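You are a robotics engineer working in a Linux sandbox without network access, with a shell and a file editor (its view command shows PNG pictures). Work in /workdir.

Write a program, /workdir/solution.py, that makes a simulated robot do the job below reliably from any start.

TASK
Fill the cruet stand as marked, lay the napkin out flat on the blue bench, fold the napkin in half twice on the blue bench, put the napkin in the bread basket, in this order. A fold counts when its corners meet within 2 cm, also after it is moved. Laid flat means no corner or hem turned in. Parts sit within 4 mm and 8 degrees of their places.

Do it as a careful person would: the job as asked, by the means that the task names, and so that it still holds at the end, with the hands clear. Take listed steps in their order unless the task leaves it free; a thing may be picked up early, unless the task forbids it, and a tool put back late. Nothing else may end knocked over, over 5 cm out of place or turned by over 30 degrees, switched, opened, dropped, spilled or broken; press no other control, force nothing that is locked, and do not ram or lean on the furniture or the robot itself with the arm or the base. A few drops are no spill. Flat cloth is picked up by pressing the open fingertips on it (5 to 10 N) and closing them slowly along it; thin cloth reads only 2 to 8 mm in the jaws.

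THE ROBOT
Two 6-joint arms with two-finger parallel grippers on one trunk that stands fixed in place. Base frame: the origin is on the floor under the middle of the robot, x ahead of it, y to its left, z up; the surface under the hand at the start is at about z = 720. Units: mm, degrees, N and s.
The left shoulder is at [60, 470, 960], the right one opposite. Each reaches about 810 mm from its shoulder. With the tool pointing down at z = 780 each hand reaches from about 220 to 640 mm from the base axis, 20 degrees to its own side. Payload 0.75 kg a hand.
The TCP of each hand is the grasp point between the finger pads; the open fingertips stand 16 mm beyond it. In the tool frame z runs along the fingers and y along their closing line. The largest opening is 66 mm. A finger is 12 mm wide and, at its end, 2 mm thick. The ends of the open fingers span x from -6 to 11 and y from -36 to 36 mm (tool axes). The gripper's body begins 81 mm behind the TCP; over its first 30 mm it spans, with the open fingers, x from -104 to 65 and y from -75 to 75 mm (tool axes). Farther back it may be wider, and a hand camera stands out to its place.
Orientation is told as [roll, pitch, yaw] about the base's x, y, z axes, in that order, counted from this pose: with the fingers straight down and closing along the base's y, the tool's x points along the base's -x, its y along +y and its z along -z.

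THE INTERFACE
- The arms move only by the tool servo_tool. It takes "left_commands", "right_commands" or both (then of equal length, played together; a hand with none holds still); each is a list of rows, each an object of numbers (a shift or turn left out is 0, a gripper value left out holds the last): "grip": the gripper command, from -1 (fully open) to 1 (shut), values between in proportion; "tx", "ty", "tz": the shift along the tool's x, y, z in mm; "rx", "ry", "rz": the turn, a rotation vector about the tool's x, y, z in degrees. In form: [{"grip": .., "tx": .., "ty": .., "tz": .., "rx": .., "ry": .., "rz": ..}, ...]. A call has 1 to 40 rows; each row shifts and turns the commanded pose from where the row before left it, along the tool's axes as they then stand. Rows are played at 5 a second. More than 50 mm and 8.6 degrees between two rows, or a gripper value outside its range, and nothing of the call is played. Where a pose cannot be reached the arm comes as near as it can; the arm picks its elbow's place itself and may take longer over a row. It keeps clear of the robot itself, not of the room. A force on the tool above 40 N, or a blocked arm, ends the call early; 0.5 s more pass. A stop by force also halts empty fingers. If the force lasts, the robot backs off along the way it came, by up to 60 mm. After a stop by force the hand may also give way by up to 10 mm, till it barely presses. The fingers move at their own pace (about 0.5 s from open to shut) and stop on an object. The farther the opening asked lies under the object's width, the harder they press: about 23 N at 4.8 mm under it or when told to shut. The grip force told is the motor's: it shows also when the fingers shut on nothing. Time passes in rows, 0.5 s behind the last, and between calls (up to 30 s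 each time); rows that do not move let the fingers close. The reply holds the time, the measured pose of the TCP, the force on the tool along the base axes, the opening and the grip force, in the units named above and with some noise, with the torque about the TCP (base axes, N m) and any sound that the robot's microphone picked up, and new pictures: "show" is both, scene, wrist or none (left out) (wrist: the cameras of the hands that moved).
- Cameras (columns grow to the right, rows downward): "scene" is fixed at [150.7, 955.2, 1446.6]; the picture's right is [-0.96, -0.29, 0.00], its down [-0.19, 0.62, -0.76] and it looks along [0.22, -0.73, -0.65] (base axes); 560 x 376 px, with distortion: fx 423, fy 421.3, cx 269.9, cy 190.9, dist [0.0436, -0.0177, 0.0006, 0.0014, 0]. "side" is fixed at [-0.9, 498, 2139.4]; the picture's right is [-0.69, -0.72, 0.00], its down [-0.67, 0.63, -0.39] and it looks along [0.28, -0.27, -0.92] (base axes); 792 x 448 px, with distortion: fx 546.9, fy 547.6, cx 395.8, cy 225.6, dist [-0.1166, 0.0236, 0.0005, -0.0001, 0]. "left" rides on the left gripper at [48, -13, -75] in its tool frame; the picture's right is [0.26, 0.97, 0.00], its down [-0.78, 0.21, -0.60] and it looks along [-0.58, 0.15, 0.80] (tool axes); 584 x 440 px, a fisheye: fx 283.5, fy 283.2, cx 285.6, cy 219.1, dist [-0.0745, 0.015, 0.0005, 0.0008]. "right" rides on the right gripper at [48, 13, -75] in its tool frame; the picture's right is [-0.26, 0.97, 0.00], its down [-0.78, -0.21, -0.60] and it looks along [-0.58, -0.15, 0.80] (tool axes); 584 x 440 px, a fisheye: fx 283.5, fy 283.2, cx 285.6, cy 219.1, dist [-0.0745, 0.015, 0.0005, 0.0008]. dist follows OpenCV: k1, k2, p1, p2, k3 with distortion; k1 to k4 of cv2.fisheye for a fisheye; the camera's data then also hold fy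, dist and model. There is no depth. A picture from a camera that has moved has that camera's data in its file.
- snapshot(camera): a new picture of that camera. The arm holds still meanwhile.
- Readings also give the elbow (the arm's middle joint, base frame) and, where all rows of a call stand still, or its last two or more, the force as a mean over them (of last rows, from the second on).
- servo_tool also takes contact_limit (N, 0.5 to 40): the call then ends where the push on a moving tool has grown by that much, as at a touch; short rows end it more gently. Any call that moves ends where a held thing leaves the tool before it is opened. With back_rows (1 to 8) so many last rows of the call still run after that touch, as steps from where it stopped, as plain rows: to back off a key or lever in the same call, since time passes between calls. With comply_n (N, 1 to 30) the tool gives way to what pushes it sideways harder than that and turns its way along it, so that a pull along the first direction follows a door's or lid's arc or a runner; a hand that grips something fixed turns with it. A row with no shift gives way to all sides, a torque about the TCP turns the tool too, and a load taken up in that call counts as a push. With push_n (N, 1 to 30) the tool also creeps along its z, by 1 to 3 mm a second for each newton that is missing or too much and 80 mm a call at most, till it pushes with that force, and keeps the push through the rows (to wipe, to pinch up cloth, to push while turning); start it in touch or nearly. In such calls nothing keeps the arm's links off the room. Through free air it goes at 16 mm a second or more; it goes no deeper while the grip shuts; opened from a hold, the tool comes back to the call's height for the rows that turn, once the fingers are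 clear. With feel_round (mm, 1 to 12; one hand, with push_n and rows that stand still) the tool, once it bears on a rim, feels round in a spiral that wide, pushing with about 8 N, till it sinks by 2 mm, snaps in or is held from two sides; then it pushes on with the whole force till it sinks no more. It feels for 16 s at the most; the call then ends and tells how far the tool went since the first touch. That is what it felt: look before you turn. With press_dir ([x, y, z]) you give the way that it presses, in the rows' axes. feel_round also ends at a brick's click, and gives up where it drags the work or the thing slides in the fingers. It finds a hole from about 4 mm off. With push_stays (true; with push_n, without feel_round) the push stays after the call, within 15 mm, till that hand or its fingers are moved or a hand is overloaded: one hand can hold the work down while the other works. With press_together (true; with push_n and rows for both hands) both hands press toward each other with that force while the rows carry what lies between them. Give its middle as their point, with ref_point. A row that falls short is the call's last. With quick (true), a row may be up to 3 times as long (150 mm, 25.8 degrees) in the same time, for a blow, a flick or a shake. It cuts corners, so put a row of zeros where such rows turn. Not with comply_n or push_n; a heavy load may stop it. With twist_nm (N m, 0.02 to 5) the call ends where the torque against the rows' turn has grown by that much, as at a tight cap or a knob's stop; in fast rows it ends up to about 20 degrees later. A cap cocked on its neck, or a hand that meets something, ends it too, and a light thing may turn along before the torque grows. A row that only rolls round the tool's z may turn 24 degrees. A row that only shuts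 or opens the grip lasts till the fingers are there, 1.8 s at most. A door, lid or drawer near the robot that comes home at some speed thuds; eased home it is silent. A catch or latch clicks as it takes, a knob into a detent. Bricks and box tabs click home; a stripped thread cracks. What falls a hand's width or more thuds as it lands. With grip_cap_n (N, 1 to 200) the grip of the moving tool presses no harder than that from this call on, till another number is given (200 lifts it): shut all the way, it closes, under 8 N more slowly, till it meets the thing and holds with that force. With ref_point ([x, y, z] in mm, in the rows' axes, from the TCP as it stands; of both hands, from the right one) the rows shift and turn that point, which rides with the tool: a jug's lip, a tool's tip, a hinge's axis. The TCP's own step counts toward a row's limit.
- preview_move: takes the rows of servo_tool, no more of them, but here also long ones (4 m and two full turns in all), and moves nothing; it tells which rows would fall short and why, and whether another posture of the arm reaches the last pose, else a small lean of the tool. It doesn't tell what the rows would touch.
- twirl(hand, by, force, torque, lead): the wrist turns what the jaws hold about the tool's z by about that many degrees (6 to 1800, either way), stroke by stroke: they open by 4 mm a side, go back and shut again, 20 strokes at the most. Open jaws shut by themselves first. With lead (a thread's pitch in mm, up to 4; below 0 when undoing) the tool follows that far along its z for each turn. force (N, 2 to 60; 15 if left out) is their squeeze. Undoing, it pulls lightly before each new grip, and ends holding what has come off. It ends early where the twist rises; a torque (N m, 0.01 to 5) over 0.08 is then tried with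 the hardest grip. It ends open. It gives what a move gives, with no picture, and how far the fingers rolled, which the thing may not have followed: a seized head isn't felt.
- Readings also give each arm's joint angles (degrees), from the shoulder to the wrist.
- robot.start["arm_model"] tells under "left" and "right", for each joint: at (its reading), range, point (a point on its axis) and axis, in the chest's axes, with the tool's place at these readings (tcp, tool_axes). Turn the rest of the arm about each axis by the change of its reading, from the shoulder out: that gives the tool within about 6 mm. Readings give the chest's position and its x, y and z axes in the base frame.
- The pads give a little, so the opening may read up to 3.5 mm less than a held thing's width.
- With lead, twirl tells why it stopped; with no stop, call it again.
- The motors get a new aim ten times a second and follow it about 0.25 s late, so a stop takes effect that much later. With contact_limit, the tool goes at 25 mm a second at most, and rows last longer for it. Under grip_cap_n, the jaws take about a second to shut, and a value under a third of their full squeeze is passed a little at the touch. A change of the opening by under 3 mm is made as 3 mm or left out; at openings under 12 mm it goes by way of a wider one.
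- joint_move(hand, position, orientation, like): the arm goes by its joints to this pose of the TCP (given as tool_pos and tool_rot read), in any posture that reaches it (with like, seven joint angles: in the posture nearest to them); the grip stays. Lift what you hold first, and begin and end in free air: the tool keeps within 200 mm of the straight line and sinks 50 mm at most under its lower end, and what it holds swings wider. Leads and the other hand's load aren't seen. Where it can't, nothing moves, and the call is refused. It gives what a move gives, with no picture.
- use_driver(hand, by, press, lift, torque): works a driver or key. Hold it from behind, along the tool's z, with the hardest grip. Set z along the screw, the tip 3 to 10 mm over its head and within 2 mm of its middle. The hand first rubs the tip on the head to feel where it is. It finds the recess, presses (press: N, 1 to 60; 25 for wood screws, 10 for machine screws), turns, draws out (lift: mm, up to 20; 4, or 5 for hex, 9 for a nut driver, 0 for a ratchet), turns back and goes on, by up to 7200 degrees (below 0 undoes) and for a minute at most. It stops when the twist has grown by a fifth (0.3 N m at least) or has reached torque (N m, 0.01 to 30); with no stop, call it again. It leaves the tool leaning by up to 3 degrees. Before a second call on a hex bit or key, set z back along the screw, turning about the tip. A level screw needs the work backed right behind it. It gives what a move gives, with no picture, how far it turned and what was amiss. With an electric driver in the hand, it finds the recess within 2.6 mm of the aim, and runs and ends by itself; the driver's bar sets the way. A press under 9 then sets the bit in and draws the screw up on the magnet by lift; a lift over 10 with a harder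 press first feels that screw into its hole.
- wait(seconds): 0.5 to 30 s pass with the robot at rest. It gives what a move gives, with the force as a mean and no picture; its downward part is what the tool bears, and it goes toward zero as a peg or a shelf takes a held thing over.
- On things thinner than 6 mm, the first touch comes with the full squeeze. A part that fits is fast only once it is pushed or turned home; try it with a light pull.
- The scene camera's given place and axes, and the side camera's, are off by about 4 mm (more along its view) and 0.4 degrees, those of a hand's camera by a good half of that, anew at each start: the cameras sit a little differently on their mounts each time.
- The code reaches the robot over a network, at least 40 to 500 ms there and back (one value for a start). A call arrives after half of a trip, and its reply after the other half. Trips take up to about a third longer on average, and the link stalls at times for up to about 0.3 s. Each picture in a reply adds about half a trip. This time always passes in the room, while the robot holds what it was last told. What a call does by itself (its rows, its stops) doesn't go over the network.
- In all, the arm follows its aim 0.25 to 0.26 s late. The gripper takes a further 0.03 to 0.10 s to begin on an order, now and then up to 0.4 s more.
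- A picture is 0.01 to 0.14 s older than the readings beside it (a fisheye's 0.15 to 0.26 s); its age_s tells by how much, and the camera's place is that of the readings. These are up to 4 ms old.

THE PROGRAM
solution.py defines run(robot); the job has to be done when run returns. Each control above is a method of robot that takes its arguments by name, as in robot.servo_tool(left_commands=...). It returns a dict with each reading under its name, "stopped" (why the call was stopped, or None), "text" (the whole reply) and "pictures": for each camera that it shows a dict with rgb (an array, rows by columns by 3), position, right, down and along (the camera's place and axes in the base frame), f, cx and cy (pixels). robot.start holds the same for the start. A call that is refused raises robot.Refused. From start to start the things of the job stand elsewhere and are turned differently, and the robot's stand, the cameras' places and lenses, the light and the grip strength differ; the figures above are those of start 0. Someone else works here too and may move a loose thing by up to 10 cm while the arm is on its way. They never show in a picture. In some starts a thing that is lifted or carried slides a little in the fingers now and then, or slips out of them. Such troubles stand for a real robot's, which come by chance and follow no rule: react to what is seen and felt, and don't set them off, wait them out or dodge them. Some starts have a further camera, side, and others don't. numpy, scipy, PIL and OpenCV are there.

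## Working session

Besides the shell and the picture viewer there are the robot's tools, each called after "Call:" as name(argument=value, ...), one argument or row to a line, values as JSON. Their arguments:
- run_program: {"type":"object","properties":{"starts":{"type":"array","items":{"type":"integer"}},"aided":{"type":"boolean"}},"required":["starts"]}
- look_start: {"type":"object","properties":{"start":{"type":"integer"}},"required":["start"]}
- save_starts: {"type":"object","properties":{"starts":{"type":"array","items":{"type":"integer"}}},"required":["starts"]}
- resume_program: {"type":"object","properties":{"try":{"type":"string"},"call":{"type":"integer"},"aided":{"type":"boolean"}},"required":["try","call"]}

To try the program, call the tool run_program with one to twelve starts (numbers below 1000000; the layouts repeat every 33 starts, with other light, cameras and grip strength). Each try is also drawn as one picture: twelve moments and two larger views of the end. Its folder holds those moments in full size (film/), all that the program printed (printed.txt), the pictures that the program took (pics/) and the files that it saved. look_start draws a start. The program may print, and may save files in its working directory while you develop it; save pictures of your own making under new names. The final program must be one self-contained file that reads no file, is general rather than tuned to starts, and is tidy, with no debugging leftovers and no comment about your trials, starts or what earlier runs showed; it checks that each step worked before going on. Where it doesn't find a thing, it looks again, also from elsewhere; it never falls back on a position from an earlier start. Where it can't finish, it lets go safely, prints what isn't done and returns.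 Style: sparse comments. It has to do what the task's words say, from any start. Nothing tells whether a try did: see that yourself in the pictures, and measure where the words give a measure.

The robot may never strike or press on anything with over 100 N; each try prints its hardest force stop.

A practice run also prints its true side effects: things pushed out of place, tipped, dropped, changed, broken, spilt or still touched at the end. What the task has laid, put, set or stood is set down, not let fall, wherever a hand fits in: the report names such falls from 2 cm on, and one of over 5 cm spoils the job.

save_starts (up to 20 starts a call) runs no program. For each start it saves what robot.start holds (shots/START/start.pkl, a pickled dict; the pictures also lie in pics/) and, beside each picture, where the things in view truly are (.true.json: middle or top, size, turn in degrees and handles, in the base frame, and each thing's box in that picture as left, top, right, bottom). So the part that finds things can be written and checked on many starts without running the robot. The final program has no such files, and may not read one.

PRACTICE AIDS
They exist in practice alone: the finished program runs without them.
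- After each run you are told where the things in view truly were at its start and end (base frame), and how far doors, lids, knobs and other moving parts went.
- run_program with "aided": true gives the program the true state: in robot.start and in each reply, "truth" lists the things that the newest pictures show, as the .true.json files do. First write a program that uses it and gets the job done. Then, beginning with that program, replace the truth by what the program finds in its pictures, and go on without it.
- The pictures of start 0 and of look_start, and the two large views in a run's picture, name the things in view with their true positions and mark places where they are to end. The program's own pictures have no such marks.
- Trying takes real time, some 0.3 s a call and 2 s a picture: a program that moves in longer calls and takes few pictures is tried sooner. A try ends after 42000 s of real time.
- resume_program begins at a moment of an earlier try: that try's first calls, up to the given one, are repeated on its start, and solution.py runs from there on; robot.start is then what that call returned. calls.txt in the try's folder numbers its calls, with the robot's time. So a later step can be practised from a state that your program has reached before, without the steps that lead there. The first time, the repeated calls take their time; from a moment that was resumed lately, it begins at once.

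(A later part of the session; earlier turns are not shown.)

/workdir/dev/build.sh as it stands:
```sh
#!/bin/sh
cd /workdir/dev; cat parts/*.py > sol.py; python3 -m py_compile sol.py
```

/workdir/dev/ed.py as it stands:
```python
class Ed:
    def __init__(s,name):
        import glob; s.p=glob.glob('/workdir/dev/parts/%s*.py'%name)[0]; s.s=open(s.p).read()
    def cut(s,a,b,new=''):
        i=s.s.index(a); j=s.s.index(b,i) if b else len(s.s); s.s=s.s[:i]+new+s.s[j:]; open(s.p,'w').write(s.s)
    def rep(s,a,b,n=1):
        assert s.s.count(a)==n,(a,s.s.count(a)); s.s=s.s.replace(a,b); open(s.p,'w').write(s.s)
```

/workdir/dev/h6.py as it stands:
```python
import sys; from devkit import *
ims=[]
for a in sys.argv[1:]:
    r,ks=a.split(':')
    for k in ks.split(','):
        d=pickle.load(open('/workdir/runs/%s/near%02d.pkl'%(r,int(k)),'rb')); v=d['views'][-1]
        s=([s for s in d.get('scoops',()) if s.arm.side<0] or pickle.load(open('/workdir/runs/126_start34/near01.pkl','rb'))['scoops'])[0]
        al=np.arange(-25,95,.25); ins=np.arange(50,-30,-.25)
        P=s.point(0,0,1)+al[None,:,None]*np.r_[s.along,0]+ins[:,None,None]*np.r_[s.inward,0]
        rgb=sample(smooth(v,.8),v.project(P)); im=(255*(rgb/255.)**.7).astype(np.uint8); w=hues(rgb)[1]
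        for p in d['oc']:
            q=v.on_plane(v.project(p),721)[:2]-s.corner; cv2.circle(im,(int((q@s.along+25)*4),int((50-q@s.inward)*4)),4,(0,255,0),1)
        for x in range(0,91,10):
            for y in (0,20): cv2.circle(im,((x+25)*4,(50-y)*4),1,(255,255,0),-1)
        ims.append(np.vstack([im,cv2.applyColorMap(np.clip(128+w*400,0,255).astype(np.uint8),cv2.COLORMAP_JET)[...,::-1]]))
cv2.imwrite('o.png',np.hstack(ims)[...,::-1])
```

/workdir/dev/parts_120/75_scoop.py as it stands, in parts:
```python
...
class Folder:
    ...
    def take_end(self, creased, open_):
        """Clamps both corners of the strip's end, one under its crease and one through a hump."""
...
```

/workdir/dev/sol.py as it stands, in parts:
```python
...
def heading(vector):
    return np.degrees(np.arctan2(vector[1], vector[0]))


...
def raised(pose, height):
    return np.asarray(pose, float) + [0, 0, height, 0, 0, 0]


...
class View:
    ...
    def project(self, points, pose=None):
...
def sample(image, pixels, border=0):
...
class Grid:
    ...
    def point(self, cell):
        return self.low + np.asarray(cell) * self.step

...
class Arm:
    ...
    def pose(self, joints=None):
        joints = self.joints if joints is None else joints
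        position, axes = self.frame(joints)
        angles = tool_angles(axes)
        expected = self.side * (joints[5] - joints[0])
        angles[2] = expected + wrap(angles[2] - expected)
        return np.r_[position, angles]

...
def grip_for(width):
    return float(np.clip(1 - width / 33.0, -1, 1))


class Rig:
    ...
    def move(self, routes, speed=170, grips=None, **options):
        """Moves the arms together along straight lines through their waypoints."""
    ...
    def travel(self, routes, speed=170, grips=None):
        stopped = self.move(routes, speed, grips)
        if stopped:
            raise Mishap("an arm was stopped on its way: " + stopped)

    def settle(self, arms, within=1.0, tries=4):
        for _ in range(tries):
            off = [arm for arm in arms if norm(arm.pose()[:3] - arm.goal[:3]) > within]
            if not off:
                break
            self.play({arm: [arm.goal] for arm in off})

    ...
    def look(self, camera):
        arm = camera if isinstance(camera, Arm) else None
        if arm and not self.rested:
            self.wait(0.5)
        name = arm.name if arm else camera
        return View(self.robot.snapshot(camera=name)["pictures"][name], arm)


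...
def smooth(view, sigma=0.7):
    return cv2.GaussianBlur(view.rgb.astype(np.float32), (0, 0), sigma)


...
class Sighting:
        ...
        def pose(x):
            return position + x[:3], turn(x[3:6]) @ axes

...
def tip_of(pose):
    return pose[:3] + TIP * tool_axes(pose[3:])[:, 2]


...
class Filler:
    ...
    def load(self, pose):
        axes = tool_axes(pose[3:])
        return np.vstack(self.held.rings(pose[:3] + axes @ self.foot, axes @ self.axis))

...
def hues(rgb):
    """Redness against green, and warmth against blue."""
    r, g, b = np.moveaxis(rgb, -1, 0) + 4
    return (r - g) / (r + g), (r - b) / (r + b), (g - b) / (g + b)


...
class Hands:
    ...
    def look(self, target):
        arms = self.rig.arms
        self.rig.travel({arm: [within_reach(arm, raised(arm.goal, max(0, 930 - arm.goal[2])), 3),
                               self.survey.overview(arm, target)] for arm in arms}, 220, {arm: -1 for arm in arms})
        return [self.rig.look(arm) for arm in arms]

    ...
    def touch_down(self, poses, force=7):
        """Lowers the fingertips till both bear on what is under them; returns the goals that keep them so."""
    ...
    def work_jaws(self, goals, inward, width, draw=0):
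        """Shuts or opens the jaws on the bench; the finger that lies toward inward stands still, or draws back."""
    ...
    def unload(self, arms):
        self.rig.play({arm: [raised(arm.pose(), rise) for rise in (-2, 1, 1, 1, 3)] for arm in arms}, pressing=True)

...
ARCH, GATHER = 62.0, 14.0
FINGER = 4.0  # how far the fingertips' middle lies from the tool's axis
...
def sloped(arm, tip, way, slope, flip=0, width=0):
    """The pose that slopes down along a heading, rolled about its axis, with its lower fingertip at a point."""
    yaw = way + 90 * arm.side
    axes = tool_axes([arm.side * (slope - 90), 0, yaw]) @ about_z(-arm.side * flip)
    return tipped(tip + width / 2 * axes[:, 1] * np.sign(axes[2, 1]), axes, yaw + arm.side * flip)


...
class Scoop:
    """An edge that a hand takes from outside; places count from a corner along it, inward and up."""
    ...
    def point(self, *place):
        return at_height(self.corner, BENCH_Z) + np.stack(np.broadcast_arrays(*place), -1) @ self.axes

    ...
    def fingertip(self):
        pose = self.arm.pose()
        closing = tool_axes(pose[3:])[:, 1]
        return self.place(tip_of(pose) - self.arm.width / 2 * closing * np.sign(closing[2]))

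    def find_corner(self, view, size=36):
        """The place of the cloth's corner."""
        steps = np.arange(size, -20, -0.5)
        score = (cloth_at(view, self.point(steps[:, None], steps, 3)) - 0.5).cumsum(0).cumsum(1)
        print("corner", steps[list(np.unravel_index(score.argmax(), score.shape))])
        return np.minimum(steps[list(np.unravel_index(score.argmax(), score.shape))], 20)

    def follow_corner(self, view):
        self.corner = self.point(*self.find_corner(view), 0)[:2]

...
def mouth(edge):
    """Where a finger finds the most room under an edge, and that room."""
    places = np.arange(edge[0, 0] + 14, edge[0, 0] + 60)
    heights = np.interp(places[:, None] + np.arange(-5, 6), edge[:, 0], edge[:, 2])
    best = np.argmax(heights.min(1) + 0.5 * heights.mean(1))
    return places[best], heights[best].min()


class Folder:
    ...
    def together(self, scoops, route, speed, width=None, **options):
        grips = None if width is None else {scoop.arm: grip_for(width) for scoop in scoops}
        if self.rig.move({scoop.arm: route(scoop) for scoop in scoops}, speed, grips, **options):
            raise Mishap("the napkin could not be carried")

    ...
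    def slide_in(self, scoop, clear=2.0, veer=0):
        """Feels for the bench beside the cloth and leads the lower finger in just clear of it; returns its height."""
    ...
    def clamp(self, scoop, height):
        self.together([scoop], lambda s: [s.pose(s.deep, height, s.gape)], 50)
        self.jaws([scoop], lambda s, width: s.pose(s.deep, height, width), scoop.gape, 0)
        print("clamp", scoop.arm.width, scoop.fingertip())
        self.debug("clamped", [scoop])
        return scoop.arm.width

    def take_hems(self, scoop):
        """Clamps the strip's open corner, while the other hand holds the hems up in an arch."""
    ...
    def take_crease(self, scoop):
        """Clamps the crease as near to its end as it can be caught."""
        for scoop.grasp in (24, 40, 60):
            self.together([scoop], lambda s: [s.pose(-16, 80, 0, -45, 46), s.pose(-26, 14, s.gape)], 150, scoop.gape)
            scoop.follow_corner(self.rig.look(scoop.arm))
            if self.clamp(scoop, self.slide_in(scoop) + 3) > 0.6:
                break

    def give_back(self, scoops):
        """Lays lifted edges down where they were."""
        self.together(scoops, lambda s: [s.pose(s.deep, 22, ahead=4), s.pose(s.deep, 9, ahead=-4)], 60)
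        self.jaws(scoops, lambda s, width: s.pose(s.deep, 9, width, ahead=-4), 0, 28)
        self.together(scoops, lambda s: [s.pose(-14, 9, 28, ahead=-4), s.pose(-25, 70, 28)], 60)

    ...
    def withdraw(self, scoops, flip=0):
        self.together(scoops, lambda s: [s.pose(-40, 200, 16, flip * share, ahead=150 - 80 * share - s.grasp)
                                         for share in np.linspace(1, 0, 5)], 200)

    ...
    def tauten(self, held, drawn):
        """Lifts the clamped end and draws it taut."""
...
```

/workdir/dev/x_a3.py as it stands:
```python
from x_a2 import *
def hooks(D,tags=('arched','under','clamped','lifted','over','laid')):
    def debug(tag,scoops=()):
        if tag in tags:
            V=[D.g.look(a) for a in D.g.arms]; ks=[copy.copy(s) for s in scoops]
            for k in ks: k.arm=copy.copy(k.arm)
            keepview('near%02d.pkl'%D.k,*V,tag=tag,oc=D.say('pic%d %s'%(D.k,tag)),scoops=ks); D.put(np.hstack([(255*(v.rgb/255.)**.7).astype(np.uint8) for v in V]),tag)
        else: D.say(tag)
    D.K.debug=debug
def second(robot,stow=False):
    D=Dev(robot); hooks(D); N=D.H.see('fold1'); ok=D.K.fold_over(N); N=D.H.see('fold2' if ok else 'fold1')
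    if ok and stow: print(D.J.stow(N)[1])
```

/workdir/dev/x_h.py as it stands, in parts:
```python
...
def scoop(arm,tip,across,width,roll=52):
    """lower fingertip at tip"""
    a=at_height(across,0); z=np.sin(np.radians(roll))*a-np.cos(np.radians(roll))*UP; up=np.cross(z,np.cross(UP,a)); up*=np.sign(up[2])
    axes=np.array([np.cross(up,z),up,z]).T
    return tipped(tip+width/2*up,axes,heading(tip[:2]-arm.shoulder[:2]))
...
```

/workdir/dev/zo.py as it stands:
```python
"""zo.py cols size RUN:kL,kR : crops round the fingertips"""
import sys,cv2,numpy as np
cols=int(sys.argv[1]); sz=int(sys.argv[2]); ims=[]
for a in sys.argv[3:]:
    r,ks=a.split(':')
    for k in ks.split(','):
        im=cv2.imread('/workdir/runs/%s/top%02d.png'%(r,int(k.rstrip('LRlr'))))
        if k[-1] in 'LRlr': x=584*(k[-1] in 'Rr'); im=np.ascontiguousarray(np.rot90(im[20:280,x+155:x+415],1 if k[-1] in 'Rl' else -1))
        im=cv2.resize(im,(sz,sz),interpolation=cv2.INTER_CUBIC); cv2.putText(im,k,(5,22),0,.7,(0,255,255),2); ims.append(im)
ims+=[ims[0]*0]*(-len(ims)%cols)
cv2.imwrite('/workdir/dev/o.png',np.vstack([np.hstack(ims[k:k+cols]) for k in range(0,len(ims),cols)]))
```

Call:
resume_program(
  try="121_start34",
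  call=519,
  aided=true,
)

```text
start 34: the program ran to its end; ended at 824 s after 85 calls; force stops 0; side effects: none; picture: runs/130_start34/film.png
truly, at the start (base frame, mm): cruet stand middle [269.0, 304.0, 798.0], turned -81.0 degrees; oil flask middle [443.0, 280.0, 783.0], turned -5.0 degrees; vinegar flask middle [529.0, 405.0, 783.0], turned 166.0 degrees; salt shaker middle [552.0, 35.0, 752.0], turned 97.0 degrees; pepper shaker middle [425.0, 163.0, 752.0], turned -55.0 degrees; toothpick pot middle [415.0, 430.0, 753.0], turned -29.0 degrees; napkin middle [404.0, -35.0, 739.0], its own corners [[337.0, -41.0, 721.0], [445.0, -125.0, 722.0], [393.0, 58.0, 746.0], [335.0, 75.0, 721.0]], 20% lying open; blue bench top [440.0, -40.0, 720.0], turned -90.0 degrees; bread basket top [355.0, -360.0, 726.0], turned -90.0 degrees; bread basket middle [355.0, -360.0, 735.0], turned -90.0 degrees
truly, at the end (base frame, mm): cruet stand middle [323.0, 342.0, 798.0], turned -81.0 degrees; oil flask middle [343.0, 389.0, 791.0], turned -12.0 degrees; vinegar flask middle [357.0, 303.0, 791.0], turned -98.0 degrees; salt shaker middle [278.0, 391.0, 760.0], turned 81.0 degrees; pepper shaker middle [296.0, 280.0, 760.0], turned -26.0 degrees; toothpick pot middle [288.0, 336.0, 761.0], turned 32.0 degrees; napkin middle [404.0, 1.0, 723.0], its own corners [[250.0, -90.0, 723.0], [251.0, -91.0, 724.0], [577.0, -57.0, 726.0], [576.0, -61.0, 727.0]], 47% lying open; blue bench top [440.0, -40.0, 720.0], turned -90.0 degrees; bread basket top [383.0, -370.0, 726.0], turned -89.0 degrees; bread basket middle [383.0, -370.0, 735.0], turned -89.0 degrees
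 737 pic0 fold1 [[253, -88, 1], [258, -92, 3], [588, -58, 7], [587, -62, 7]] 0.48 top 24 gaps [6, 4]
   seen 0.481 [334. 156. 338. 156.]  [4. 3. 2. 7.] [6. 4.] [15, 14, 21, 17] [157. 157.]
 754 pic1 arched [[264, -93, 1], [267, -96, 3], [582, -60, 6], [581, -64, 7]] 0.46 top 24 gaps [4, 4]
mouth [10.1 -7.   5.2] 45.09857519530658 6.352549880790148
grasp 39.0 33.58502154817758
[-0.8, -0.4, 1.6] [0.2, -0.1, 1.5] [-0.3, -0.7, 0.4] [-0.2, -0.0, 1.0] [0.1, -0.3, 1.9] [-1.1, -0.3, 2.2] [0.7, -0.9, 3.7] [-0.3, -0.5, 4.1]  767 pic2 under [[266, -94, 3], [269, -93, 13], [581, -62, 7], [580, -65, 8]] 0.45 top 25 gaps [10, 3]
clamp 1.7 [39.1 23.5  4.6]
 777 pic3 clamped [[266, -96, 1], [265, -96, 11], [581, -62, 7], [580, -65, 7]] 0.46 top 25 gaps [10, 3]
corner [-2.5  2.5]
corner [2.5 5. ]
[0.7, 0.2, 2.4] [-0.1, 1.0, 3.1] [0.2, 0.5, 3.3] [0.6, 1.5, 3.5] [1.0, 0.7, 2.9] [0.7, 1.2, 2.8]  795 pic4 under [[266, -96, 1], [265, -97, 10], [581, -62, 7], [580, -65, 7]] 0.46 top 24 gaps [9, 3]
clamp 1.7 [24.6 12.1  4.8]
 800 pic5 clamped [[266, -96, 1], [264, -96, 11], [581, -62, 7], [580, -65, 8]] 0.46 top 24 gaps [10, 3]
lag 12 -2.2899963673780253
lag 5 2.938166359985014
lag -2 7.265260748397601
under 0.8214285714285714
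 806 pic6 lifted [[251, -82, 4], [286, -79, 88], [581, -62, 7], [581, -65, 7]] 0.45 top 88 gaps [91, 3]
 821 pic7 fold1 [[253, -91, 3], [254, -92, 4], [580, -61, 6], [579, -65, 7]] 0.47 top 24 gaps [1, 4]
   seen 0.479 [326. 156. 339. 158.]  [2. 1. 3. 7.] [5. 5.] [13, 14, 21, 17] [158. 157.]
```

```bash
cd /workdir/dev; python3 zo.py 4 380 130_start34:1R,2R,3R,4L,5L,6L,6R 129_start34:3R
```

```text
(no output)
```

View /workdir/dev/o.png

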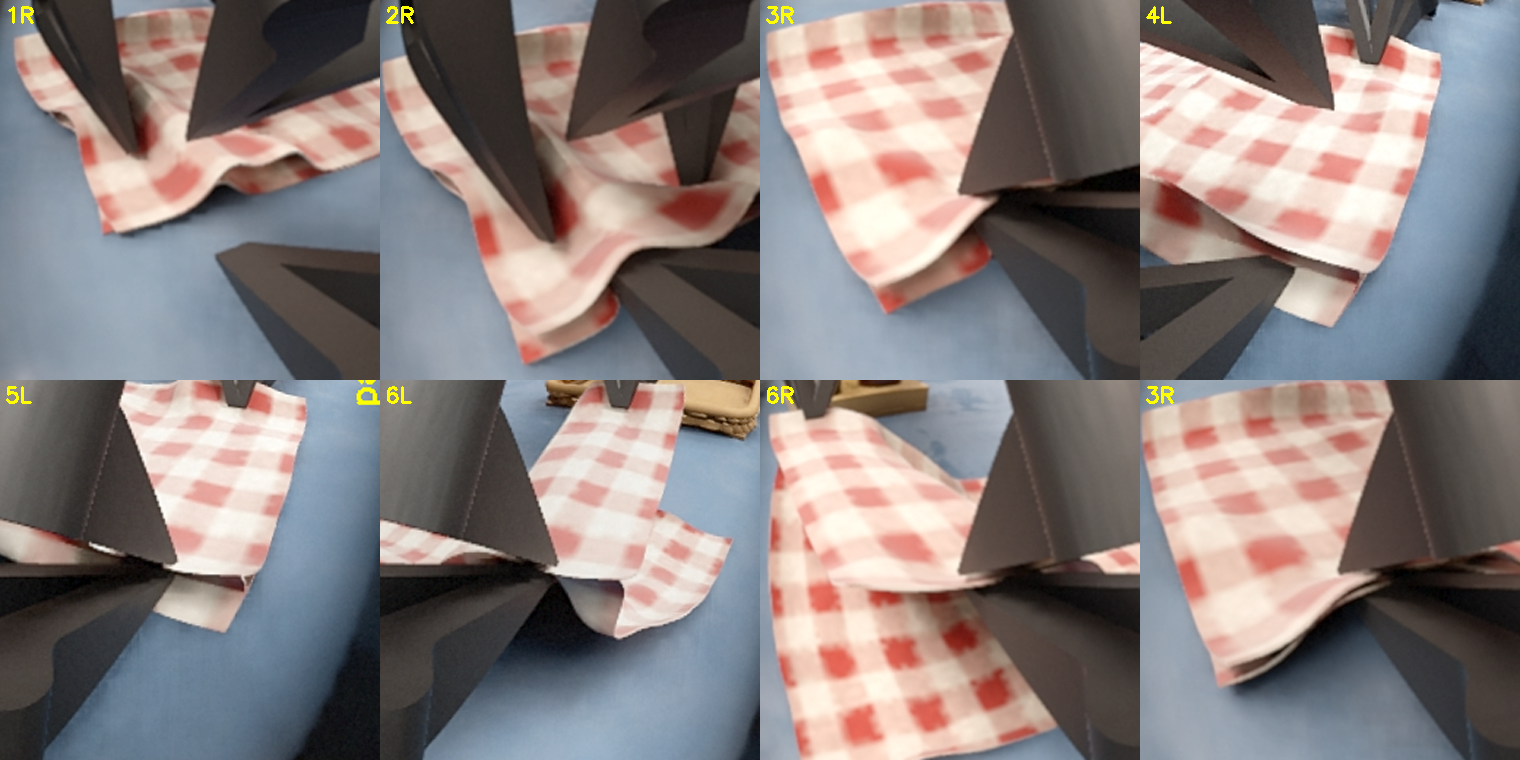

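```bash
cd /workdir/dev; sed -i "s/ims.append(np.vstack(\[im,cv2.applyColorMap.*/ims.append(im)/; s/np.hstack(ims)\[/np.vstack([np.hstack(ims[k:k+3]) for k in range(0,len(ims),3)])[/" h6.py; python3 h6.py 127_start34:1 129_start34:1 130_start34:1 127_start34:2 129_start34:2 130_start34:2
```

```text
(no output)
```

View /workdir/dev/o.png

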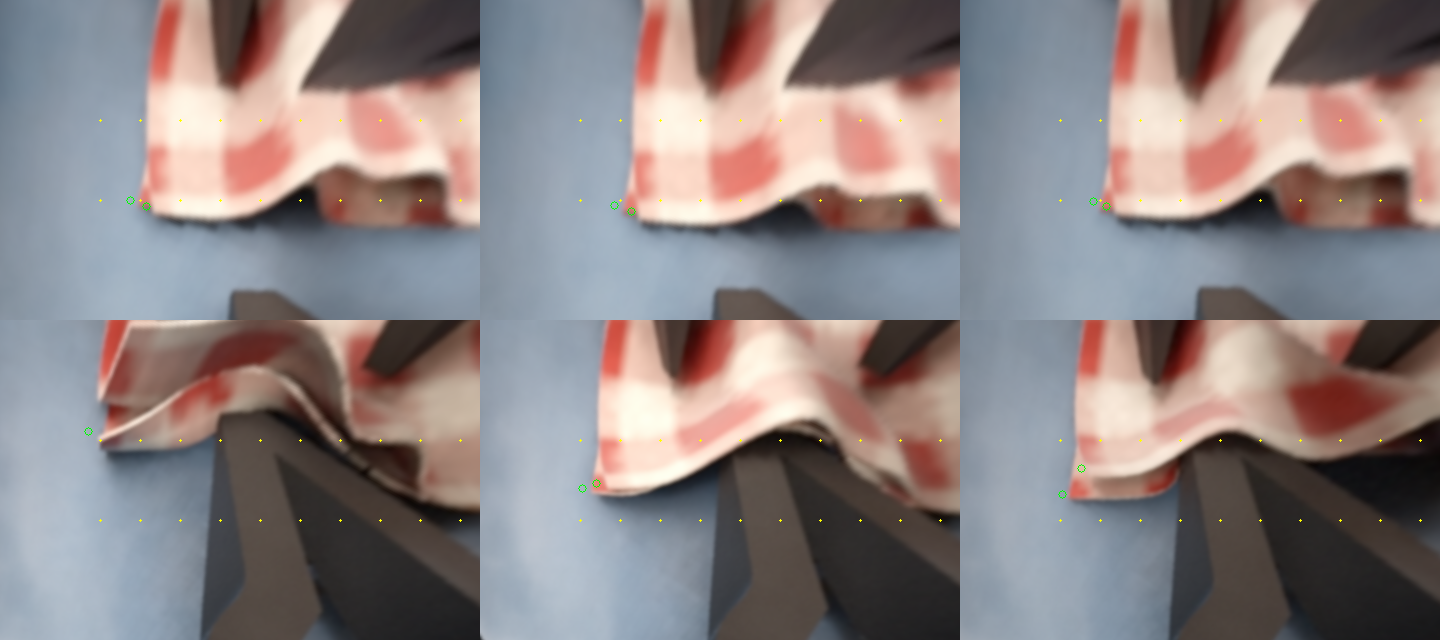

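```bash
cd /workdir/dev; python3 - <<'E'
from ed import Ed
e=Ed('75')
e.rep("62.0, 14.0","62.0, 17.0")
e.cut("        floor, aim = scoop","            print((scoop.f",'''        floor, aim, trim = scoop.fingertip()[2], scoop.grasp, 1.5
        for inside in (-16, -12, -8, -4, *range(0, scoop.deep + 1, 6)):
            scoop.grasp = aim + veer * max(inside, 0) / scoop.deep
            height = floor + clear + max(inside - 6, 0) / 10
            self.rig.move({scoop.arm: [scoop.pose(inside, height + trim, scoop.gape)]}, 40, pressing=True)
            _, reached, up = scoop.fingertip()
            trim += 0.7 * (height - up) + 0.5 * (inside - reached > 2)
''')
e.cut("def mouth(","class Folder",'''def mouth(edge):
    """Where a finger finds the most room under an edge, and that room."""
    places = edge[0, 0] + np.arange(75)
    heights = np.interp(places, edge[:, 0], edge[:, 2])
    feet = [np.argmin(heights[:25] + 0.1 * places[:25]), 40 + np.argmin(heights[40:] + 0.1 * places[40:])]
    heights -= np.polyval(np.polyfit(places[feet], heights[feet], 1), places)
    room = ndimage.minimum_filter1d(heights, 11)
    best = 14 + np.argmax((room + 0.5 * ndimage.uniform_filter1d(heights, 11))[14:60])
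    return places[best] + 1, room[best]


''')
e.cut("    def take_hems","    def take_crease",'''    def take_hems(self, scoop):
        """Clamps the strip's open corner while the other hand arches the hems; tells whether it has both layers."""
        rig, hands, arm, other = self.rig, self.hands, scoop.arm, self.rig.other(scoop.arm)
        over = lambda *place: sloped(other, scoop.point(ARCH / 2 + 17, *place), heading(-scoop.inward), 52, -90)
        rig.travel({arm: [scoop.pose(-26, 14, scoop.gape)], other: [over(45, 50)]}, 120, {other: grip_for(ARCH)})
        scoop.follow_corner(rig.look(arm))
        rig.travel({arm: [scoop.pose(-30, 6, scoop.gape)], other: [over(28, 14)]}, 90)
        rig.settle([other], 1.5, 3)
        hands.touch_down({other: over(28, 6)}, 10)
        for gather in (GATHER, GATHER + 6, GATHER + 12):
            hands.work_jaws({other: other.goal}, {other: 1.6 * scoop.along}, ARCH - gather)
            self.debug("arched", [scoop])
            edge = scoop.edge(rig.look(arm))
            place, room = mouth(edge)
            print("mouth", edge[0], place, room)
            if room > 2.5:
                break
        scoop.corner, scoop.grasp = scoop.point(*edge[0])[:2], place - edge[0, 0] + FINGER
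        beside = scoop.place(tip_of(other.pose()))[0] - other.width / 2 + 11 + FINGER
        print("grasp", scoop.grasp, beside)
        floor = self.slide_in(scoop, 0.5, max(0, beside - scoop.grasp))
        hands.work_jaws({other: other.goal}, {other: 0.5 * scoop.along}, ARCH)
        hands.unload([other])
        rig.travel({other: [raised(other.goal, 20), over(70, 90)]}, 120)
        self.clamp(scoop, floor + 3)
        end = scoop.find_corner(rig.look(arm), 45)[0]
        scoop.corner, scoop.grasp = scoop.corner + end * scoop.along, scoop.grasp - end
        self.together([scoop], lambda s: [s.pose(s.deep, 45, ahead=12)], 70)
        return self.has_all(scoop)

''')
e.cut("    def left_behind","    def tauten",'''    def has_all(self, scoop):
        """Whether no cloth is left lying under a lifted corner."""
        view, points = self.rig.look(scoop.arm), scoop.point(np.arange(0, 21, 2)[:, None], np.arange(4, 25, 2), 2)
        under = np.mean(hues(sample(smooth(view, 1), view.project(points)))[1] > 0)
        print("under", under)
        self.debug("lifted", [scoop])
        return under < 0.04 and scoop.arm.width > 0.6

''')
e.cut("        self.take_hems(open_)","        for start, end in",'''        if not self.take_end(creased, open_):
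            self.withdraw(ends)
            return False
''')
e.rep("    def arc(",'''    def take_end(self, creased, open_):
        """Lifts the strip's end by both corners; tells whether all its layers came along."""
        rig, arm = self.rig, open_.arm
        above = sloped(creased.arm, open_.point(48, 100, 180), heading(-open_.inward), 52, -90)
        rig.travel({arm: [open_.pose(*place, 0, -45, 46) for place in ((-70, 200), (-24, 65))],
                    creased.arm: [above, raised(above, -60)]}, 220, {arm: grip_for(open_.gape)})
        for _ in range(4):
            if self.take_hems(open_):
                break
            self.give_back([open_])
        else:
            return False
        self.together([open_], lambda s: [s.pose(s.deep, 10, ahead=-2)], 70)
        self.take_crease(creased)
        self.tauten(open_, creased)
        if self.has_all(open_) and creased.arm.width > 0.6:
            return True
        self.give_back([creased, open_])
        return False

    def arc(''')
e.rep("[s.pose(-14, 9, 28, ahead=-4), s.pose(-25, 70, 28)]","[s.pose(-18, 9, 28, ahead=-4), s.pose(-28, 50, 28)]")
E
./build.sh; cat > h7.py <<'E'
from devkit import *
s0=pickle.load(open('/workdir/runs/126_start34/near01.pkl','rb'))['scoops'][0]
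s=Scoop(s0.arm,s0.corner,s0.along,s0.corner+s0.inward)
for r in range(125,131):
    v=pickle.load(open('/workdir/runs/%s_start34/near01.pkl'%r,'rb'))['views'][-1]; e=s.edge(v); print(r,e[0],np.round(mouth(e),1))
E
python3 h7.py; sed -i "s/tags=('arched','under','clamped','lifted','over','laid')/tags=('arched','clamped','lifted','over','laid')/" x_a3.py
```

```text
125 [10.3 -5.   3.6] [48.3  4.1]
126 [15.1 -5.5  6.5] [33.1  3.2]
127 [14.3 -6.5  3.6] [46.3  3.8]
128 [12.9 -7.   5.1] [46.9  4.3]
129 [15.4 -7.5  3.2] [49.4  4.2]
130 [10.1 -7.   5.2] [46.1  4.1]
```

Call:
resume_program(
  try="121_start34",
  call=519,
  aided=true,
)

```text
start 34: the program ran to its end; ended at 864 s after 111 calls; force stops 0; side effects: none; picture: runs/131_start34/film.png
truly, at the start (base frame, mm): cruet stand middle [269.0, 304.0, 798.0], turned -81.0 degrees; oil flask middle [443.0, 280.0, 783.0], turned -5.0 degrees; vinegar flask middle [529.0, 405.0, 783.0], turned 166.0 degrees; salt shaker middle [552.0, 35.0, 752.0], turned 97.0 degrees; pepper shaker middle [425.0, 163.0, 752.0], turned -55.0 degrees; toothpick pot middle [415.0, 430.0, 753.0], turned -29.0 degrees; napkin middle [404.0, -35.0, 739.0], its own corners [[337.0, -41.0, 721.0], [445.0, -125.0, 722.0], [393.0, 58.0, 746.0], [335.0, 75.0, 721.0]], 20% lying open; blue bench top [440.0, -40.0, 720.0], turned -90.0 degrees; bread basket top [355.0, -360.0, 726.0], turned -90.0 degrees; bread basket middle [355.0, -360.0, 735.0], turned -90.0 degrees
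truly, at the end (base frame, mm): cruet stand middle [323.0, 342.0, 798.0], turned -81.0 degrees; oil flask middle [343.0, 389.0, 791.0], turned -12.0 degrees; vinegar flask middle [357.0, 303.0, 791.0], turned -98.0 degrees; salt shaker middle [278.0, 391.0, 760.0], turned 81.0 degrees; pepper shaker middle [296.0, 280.0, 760.0], turned -26.0 degrees; toothpick pot middle [288.0, 336.0, 761.0], turned 32.0 degrees; napkin middle [489.0, 8.0, 726.0], its own corners [[573.0, -51.0, 732.0], [571.0, -61.0, 725.0], [577.0, -57.0, 724.0], [576.0, -61.0, 725.0]], 24% lying open; blue bench top [440.0, -40.0, 720.0], turned -90.0 degrees; bread basket top [383.0, -370.0, 726.0], turned -89.0 degrees; bread basket middle [383.0, -370.0, 735.0], turned -89.0 degrees
 737 pic0 fold1 [[253, -88, 1], [258, -92, 3], [588, -58, 7], [587, -62, 7]] 0.48 top 24 gaps [6, 4]
   seen 0.481 [334. 156. 338. 156.]  [4. 3. 2. 7.] [6. 4.] [15, 14, 21, 17] [157. 157.]
corner [ 1.  -2.5]
 755 pic1 arched [[268, -92, 1], [272, -95, 3], [583, -60, 6], [582, -64, 7]] 0.46 top 24 gaps [5, 4]
mouth [18.  -4.5  3.9] 49.027675146765446 3.7872225507473023
grasp 35.0 29.46663429737731
[0.9, -0.8, 0.3] [0.7, -0.6, 1.5] [1.7, -0.6, 2.4] [1.0, -0.7, -0.0] [1.6, -3.3, -0.0] [-0.1, -1.2, 0.9] [0.6, -0.8, 1.6] [0.0, -1.0, 2.2] [1.1, -1.6, 2.6]  767 under [[270, -90, 8], [273, -83, 23], [583, -60, 6], [582, -64, 7]] 0.45 top 24 gaps [16, 4]
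clamp 2.0 [36.1 23.2  5.2]
 777 pic2 clamped [[264, -93, 5], [265, -94, 17], [583, -60, 6], [583, -64, 6]] 0.46 top 25 gaps [12, 3]
corner [-11.5  19.5]
under 0.0
 781 pic3 lifted [[287, -100, 38], [279, -96, 53], [583, -60, 6], [583, -64, 6]] 0.44 top 60 gaps [17, 3]
corner [0.  6.5]
[-0.5, -0.2, 3.1] [-0.9, 0.1, 3.8] [0.3, -0.3, 2.0] [0.2, -0.1, 1.5] [0.4, -0.6, 2.2] [-0.1, -0.5, 1.3] [-0.2, -0.6, 2.5]  799 under [[257, -95, 6], [258, -96, 20], [583, -60, 6], [583, -64, 6]] 0.47 top 24 gaps [14, 3]
clamp 1.7 [24.1 13.   5.5]
 804 pic4 clamped [[257, -95, 5], [257, -95, 21], [583, -61, 6], [582, -64, 7]] 0.47 top 24 gaps [16, 3]
lag 12 -2.342846218410063
lag 5 1.8434921342228332
lag -2 7.098768902561437
under 0.0
 810 pic5 lifted [[297, -94, 60], [286, -79, 87], [582, -61, 7], [582, -64, 7]] 0.44 top 87 gaps [32, 2]
 828 pic6 over [[539, -52, 64], [561, -58, 41], [579, -61, 6], [579, -64, 7]] 0.24 top 64 gaps [32, 71, 39, 70, 38, 3]
corner [7.5 1. ]
corner [ 8.  -0.5]
left 3.867435603392968
 833 pic7 laid [[545, -53, 55], [566, -57, 33], [579, -61, 6], [579, -64, 7]] 0.24 top 58 gaps [30, 60, 30, 59, 29, 3]
 843 pic8 laid [[576, -44, 19], [564, -66, 15], [579, -61, 6], [579, -65, 6]] 0.24 top 31 gaps [25, 21, 18, 24, 17, 3]
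 861 pic9 fold2 [[576, -55, 12], [574, -65, 5], [580, -61, 4], [579, -65, 5]] 0.24 top 31 gaps [12, 10, 7, 12, 4, 4]
   seen 0.241 [161. 153. 170. 164.]  [5. 0. 6. 4.] [5. 7.] [15, 13, 24, 16]
```

```bash
cd /workdir/dev; cp -r parts parts_131; python3 zo.py 4 380 131_start34:1R,2R,3R,4R,5R,5L,6r,6l,8r,8l,9
```

```text
(no output)
```

View /workdir/dev/o.png

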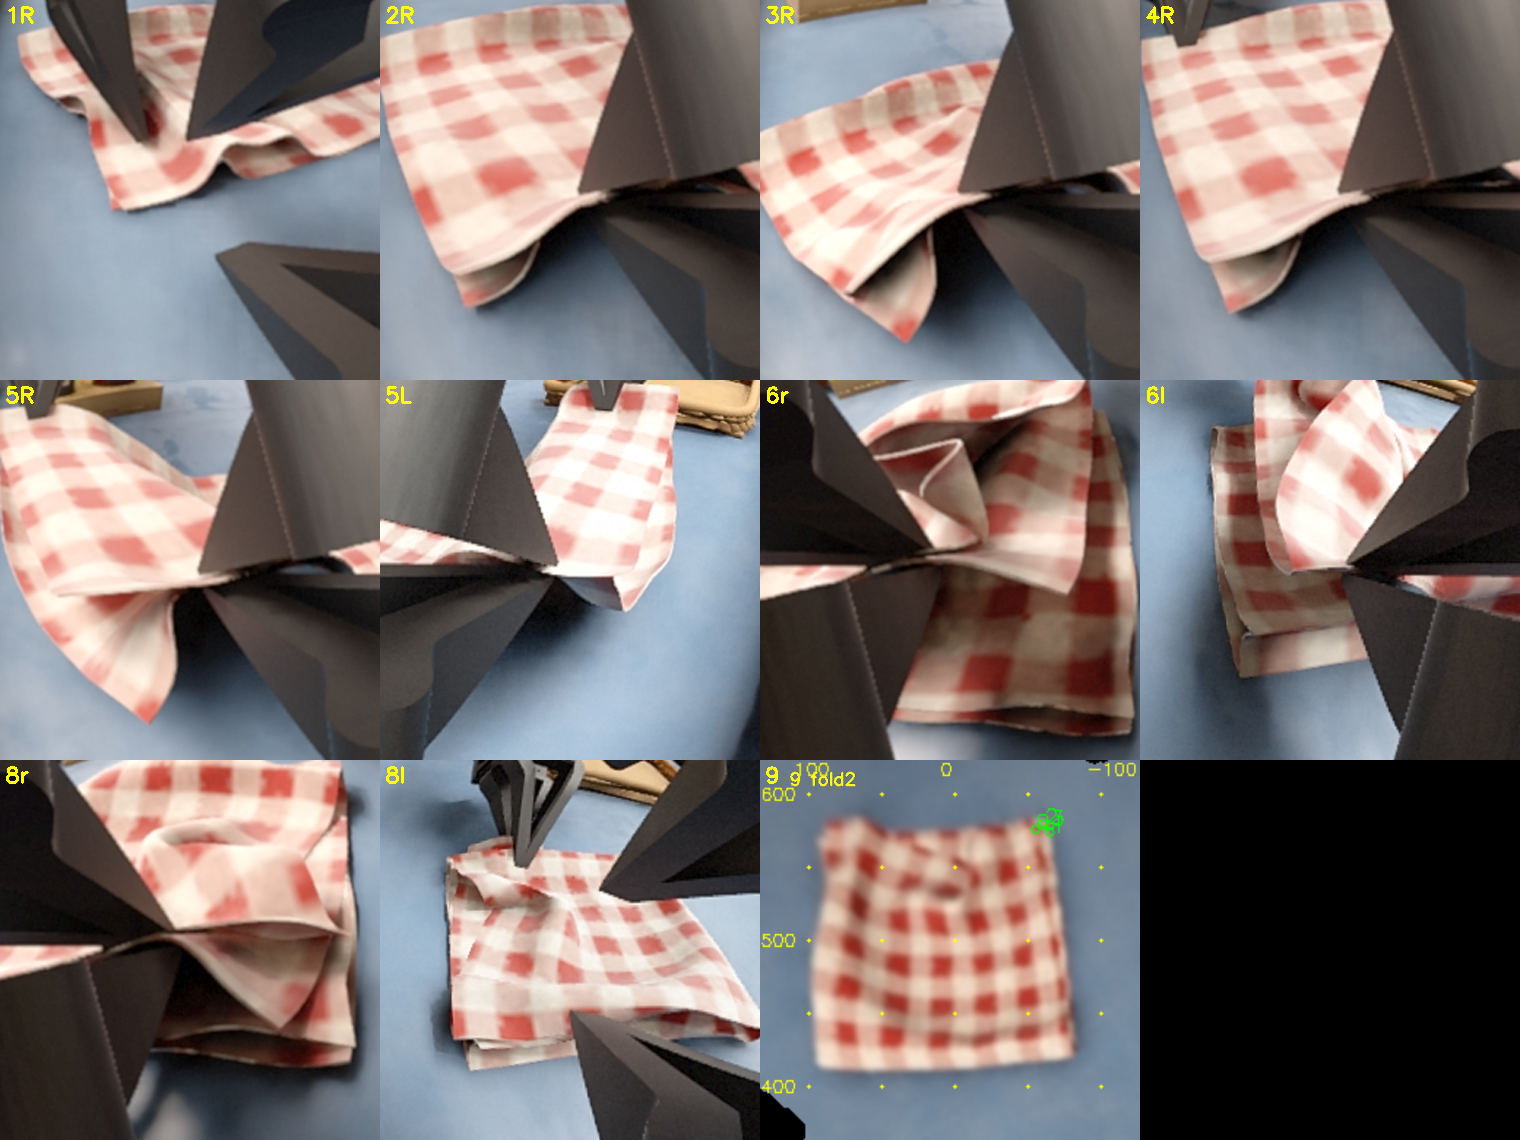

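```bash
cd /workdir/dev; python3 - <<'E'
from ed import Ed
e=Ed('75')
e.cut("        scoop.corner, scoop.grasp = scoop.point(*edge[0])","        hands.unload([other])",'''        scoop.corner, scoop.grasp = scoop.point(0, edge[0, 1], 0)[:2], place + FINGER
        floor = self.slide_in(scoop, 0.5)
        hands.work_jaws({other: other.goal}, {other: 1.2 * scoop.along}, ARCH)
        scoop.grasp = 28
        self.together([scoop], lambda s: [s.pose(s.deep, floor + 3, s.gape, ahead=-3)], 30)
        self.debug("slid", [scoop])
''')
e.rep("clear=2.0, veer=0","clear=2.0"); e.rep("floor, aim, trim = scoop.fingertip()[2], scoop.grasp, 1.5","floor, trim = scoop.fingertip()[2], 1.0")
e.rep("            scoop.grasp = aim + veer * max(inside, 0) / scoop.deep\n","")
e.rep("trim += 0.7 *","trim += 0.5 *")
e.rep("start.grasp + 3, start.deep","start.grasp, start.deep")
E
./build.sh;  sed -i "s/tags=('arched',/tags=('arched','slid',/" x_a3.py
```

```text
(no output)
```

Call:
resume_program(
  try="121_start34",
  call=519,
  aided=true,
)

```text
start 34: the program crashed; ended at 780 s after 44 calls; force stops 1, the hardest at 40 N; side effects: none; picture: runs/132_start34/film.png
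truly, at the start (base frame, mm): cruet stand middle [269.0, 304.0, 798.0], turned -81.0 degrees; oil flask middle [443.0, 280.0, 783.0], turned -5.0 degrees; vinegar flask middle [529.0, 405.0, 783.0], turned 166.0 degrees; salt shaker middle [552.0, 35.0, 752.0], turned 97.0 degrees; pepper shaker middle [425.0, 163.0, 752.0], turned -55.0 degrees; toothpick pot middle [415.0, 430.0, 753.0], turned -29.0 degrees; napkin middle [404.0, -35.0, 739.0], its own corners [[337.0, -41.0, 721.0], [445.0, -125.0, 722.0], [393.0, 58.0, 746.0], [335.0, 75.0, 721.0]], 20% lying open; blue bench top [440.0, -40.0, 720.0], turned -90.0 degrees; bread basket top [355.0, -360.0, 726.0], turned -90.0 degrees; bread basket middle [355.0, -360.0, 735.0], turned -90.0 degrees
truly, at the end (base frame, mm): cruet stand middle [323.0, 342.0, 798.0], turned -81.0 degrees; oil flask middle [343.0, 389.0, 791.0], turned -12.0 degrees; vinegar flask middle [357.0, 303.0, 791.0], turned -98.0 degrees; pepper shaker middle [296.0, 280.0, 760.0], turned -26.0 degrees; toothpick pot middle [288.0, 336.0, 761.0], turned 32.0 degrees; napkin middle [408.0, 1.0, 723.0], its own corners [[254.0, -88.0, 721.0], [256.0, -90.0, 730.0], [580.0, -56.0, 726.0], [579.0, -60.0, 727.0]], 47% lying open; blue bench top [440.0, -40.0, 720.0], turned -90.0 degrees; bread basket top [383.0, -370.0, 726.0], turned -89.0 degrees; bread basket middle [383.0, -370.0, 735.0], turned -89.0 degrees
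 737 pic0 fold1 [[253, -88, 1], [258, -92, 3], [588, -58, 7], [587, -62, 7]] 0.48 top 24 gaps [6, 4]
   seen 0.481 [334. 156. 338. 156.]  [4. 3. 2. 7.] [6. 4.] [15, 14, 21, 17] [157. 157.]
corner [ 1.  -2.5]
 756 pic1 arched [[270, -93, 1], [273, -96, 3], [583, -60, 6], [582, -64, 7]] 0.46 top 25 gaps [4, 4]
mouth [13.9 -4.5  4.8] 50.8905258571647 3.8709729783715052
[1.5, -0.8, 1.3] [0.5, 0.4, 1.2] [-0.5, -0.5, 1.0] [0.1, 0.6, 0.9] [1.0, -0.2, 1.4] [0.4, -0.4, 0.5] [0.5, 0.3, 0.6] [-0.1, -0.1, 1.1] [0.5, 0.0, 2.3]  770 under [[274, -83, 14], [279, -85, 22], [583, -60, 6], [582, -64, 7]] 0.45 top 25 gaps [9, 4]
 775 pic2 slid [[261, -86, 13], [262, -81, 26], [583, -60, 6], [582, -64, 7]] 0.47 top 26 gaps [13, 4]
STOP left 779.8 stopped in row 4 (left hand): the force on the tool passed its limit at 40 N (the readings [-1.7  4.9  1.4] [ -6.7 -10.2 -32.9]
Traceback (most recent call last):
  File "solution.py", line 3, in run
    def run(robot): second(robot)
                    ~~~~~~^^^^^^^
  File "/workdir/dev/x_a3.py", line 11, in second
    D=Dev(robot); hooks(D); N=D.H.see('fold1'); ok=D.K.fold_over(N); N=D.H.see('fold2' if ok else 'fold1')
                                                   ~~~~~~~~~~~~~^^^
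  File "/workdir/dev/sol.py", line 2754, in fold_over
    if not self.take_end(creased, open_):
           ~~~~~~~~~~~~~^^^^^^^^^^^^^^^^
  File "/workdir/dev/sol.py", line 2722, in take_end
    if self.take_hems(open_):
       ~~~~~~~~~~~~~~^^^^^^^
  File "/workdir/dev/sol.py", line 2663, in take_hems
    rig.travel({other: [raised(other.goal, 20), over(70, 90)]}, 120)
    ~~~~~~~~~~^^^^^^^^^^^^^^^^^^^^^^^^^^^^^^^^^^^^^^^^^^^^^^^^^^^^^^
  File "/workdir/dev/sol.py", line 373, in travel
    raise Mishap("an arm was stopped on its way: " + stopped)
sol.Mishap: an arm was stopped on its way: stopped in row 4 (left hand): the force on the tool passed its limit at 40 N (the readings are from after the stop) (hand on the other arm); the commanded pose is now the measured one
```

```bash
cd /workdir/dev; python3 zo.py 4 380 132_start34:1R,2R,3R,4R,6R,6L,7r,7l,9r,9l,10
```

```text
[ WARN:0@0.028] global loadsave.cpp:275 findDecoder imread_('/workdir/runs/132_start34/top03.png'): can't open/read file: check file path/integrity
Traceback (most recent call last):
  File "/workdir/dev/zo.py", line 8, in <module>
    if k[-1] in 'LRlr': x=584*(k[-1] in 'Rr'); im=np.ascontiguousarray(np.rot90(im[20:280,x+155:x+415],1 if k[-1] in 'Rl' else -1))
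                                                                                ~~^^^^^^^^^^^^^^^^^^^^
TypeError: 'NoneType' object is not subscriptable
```

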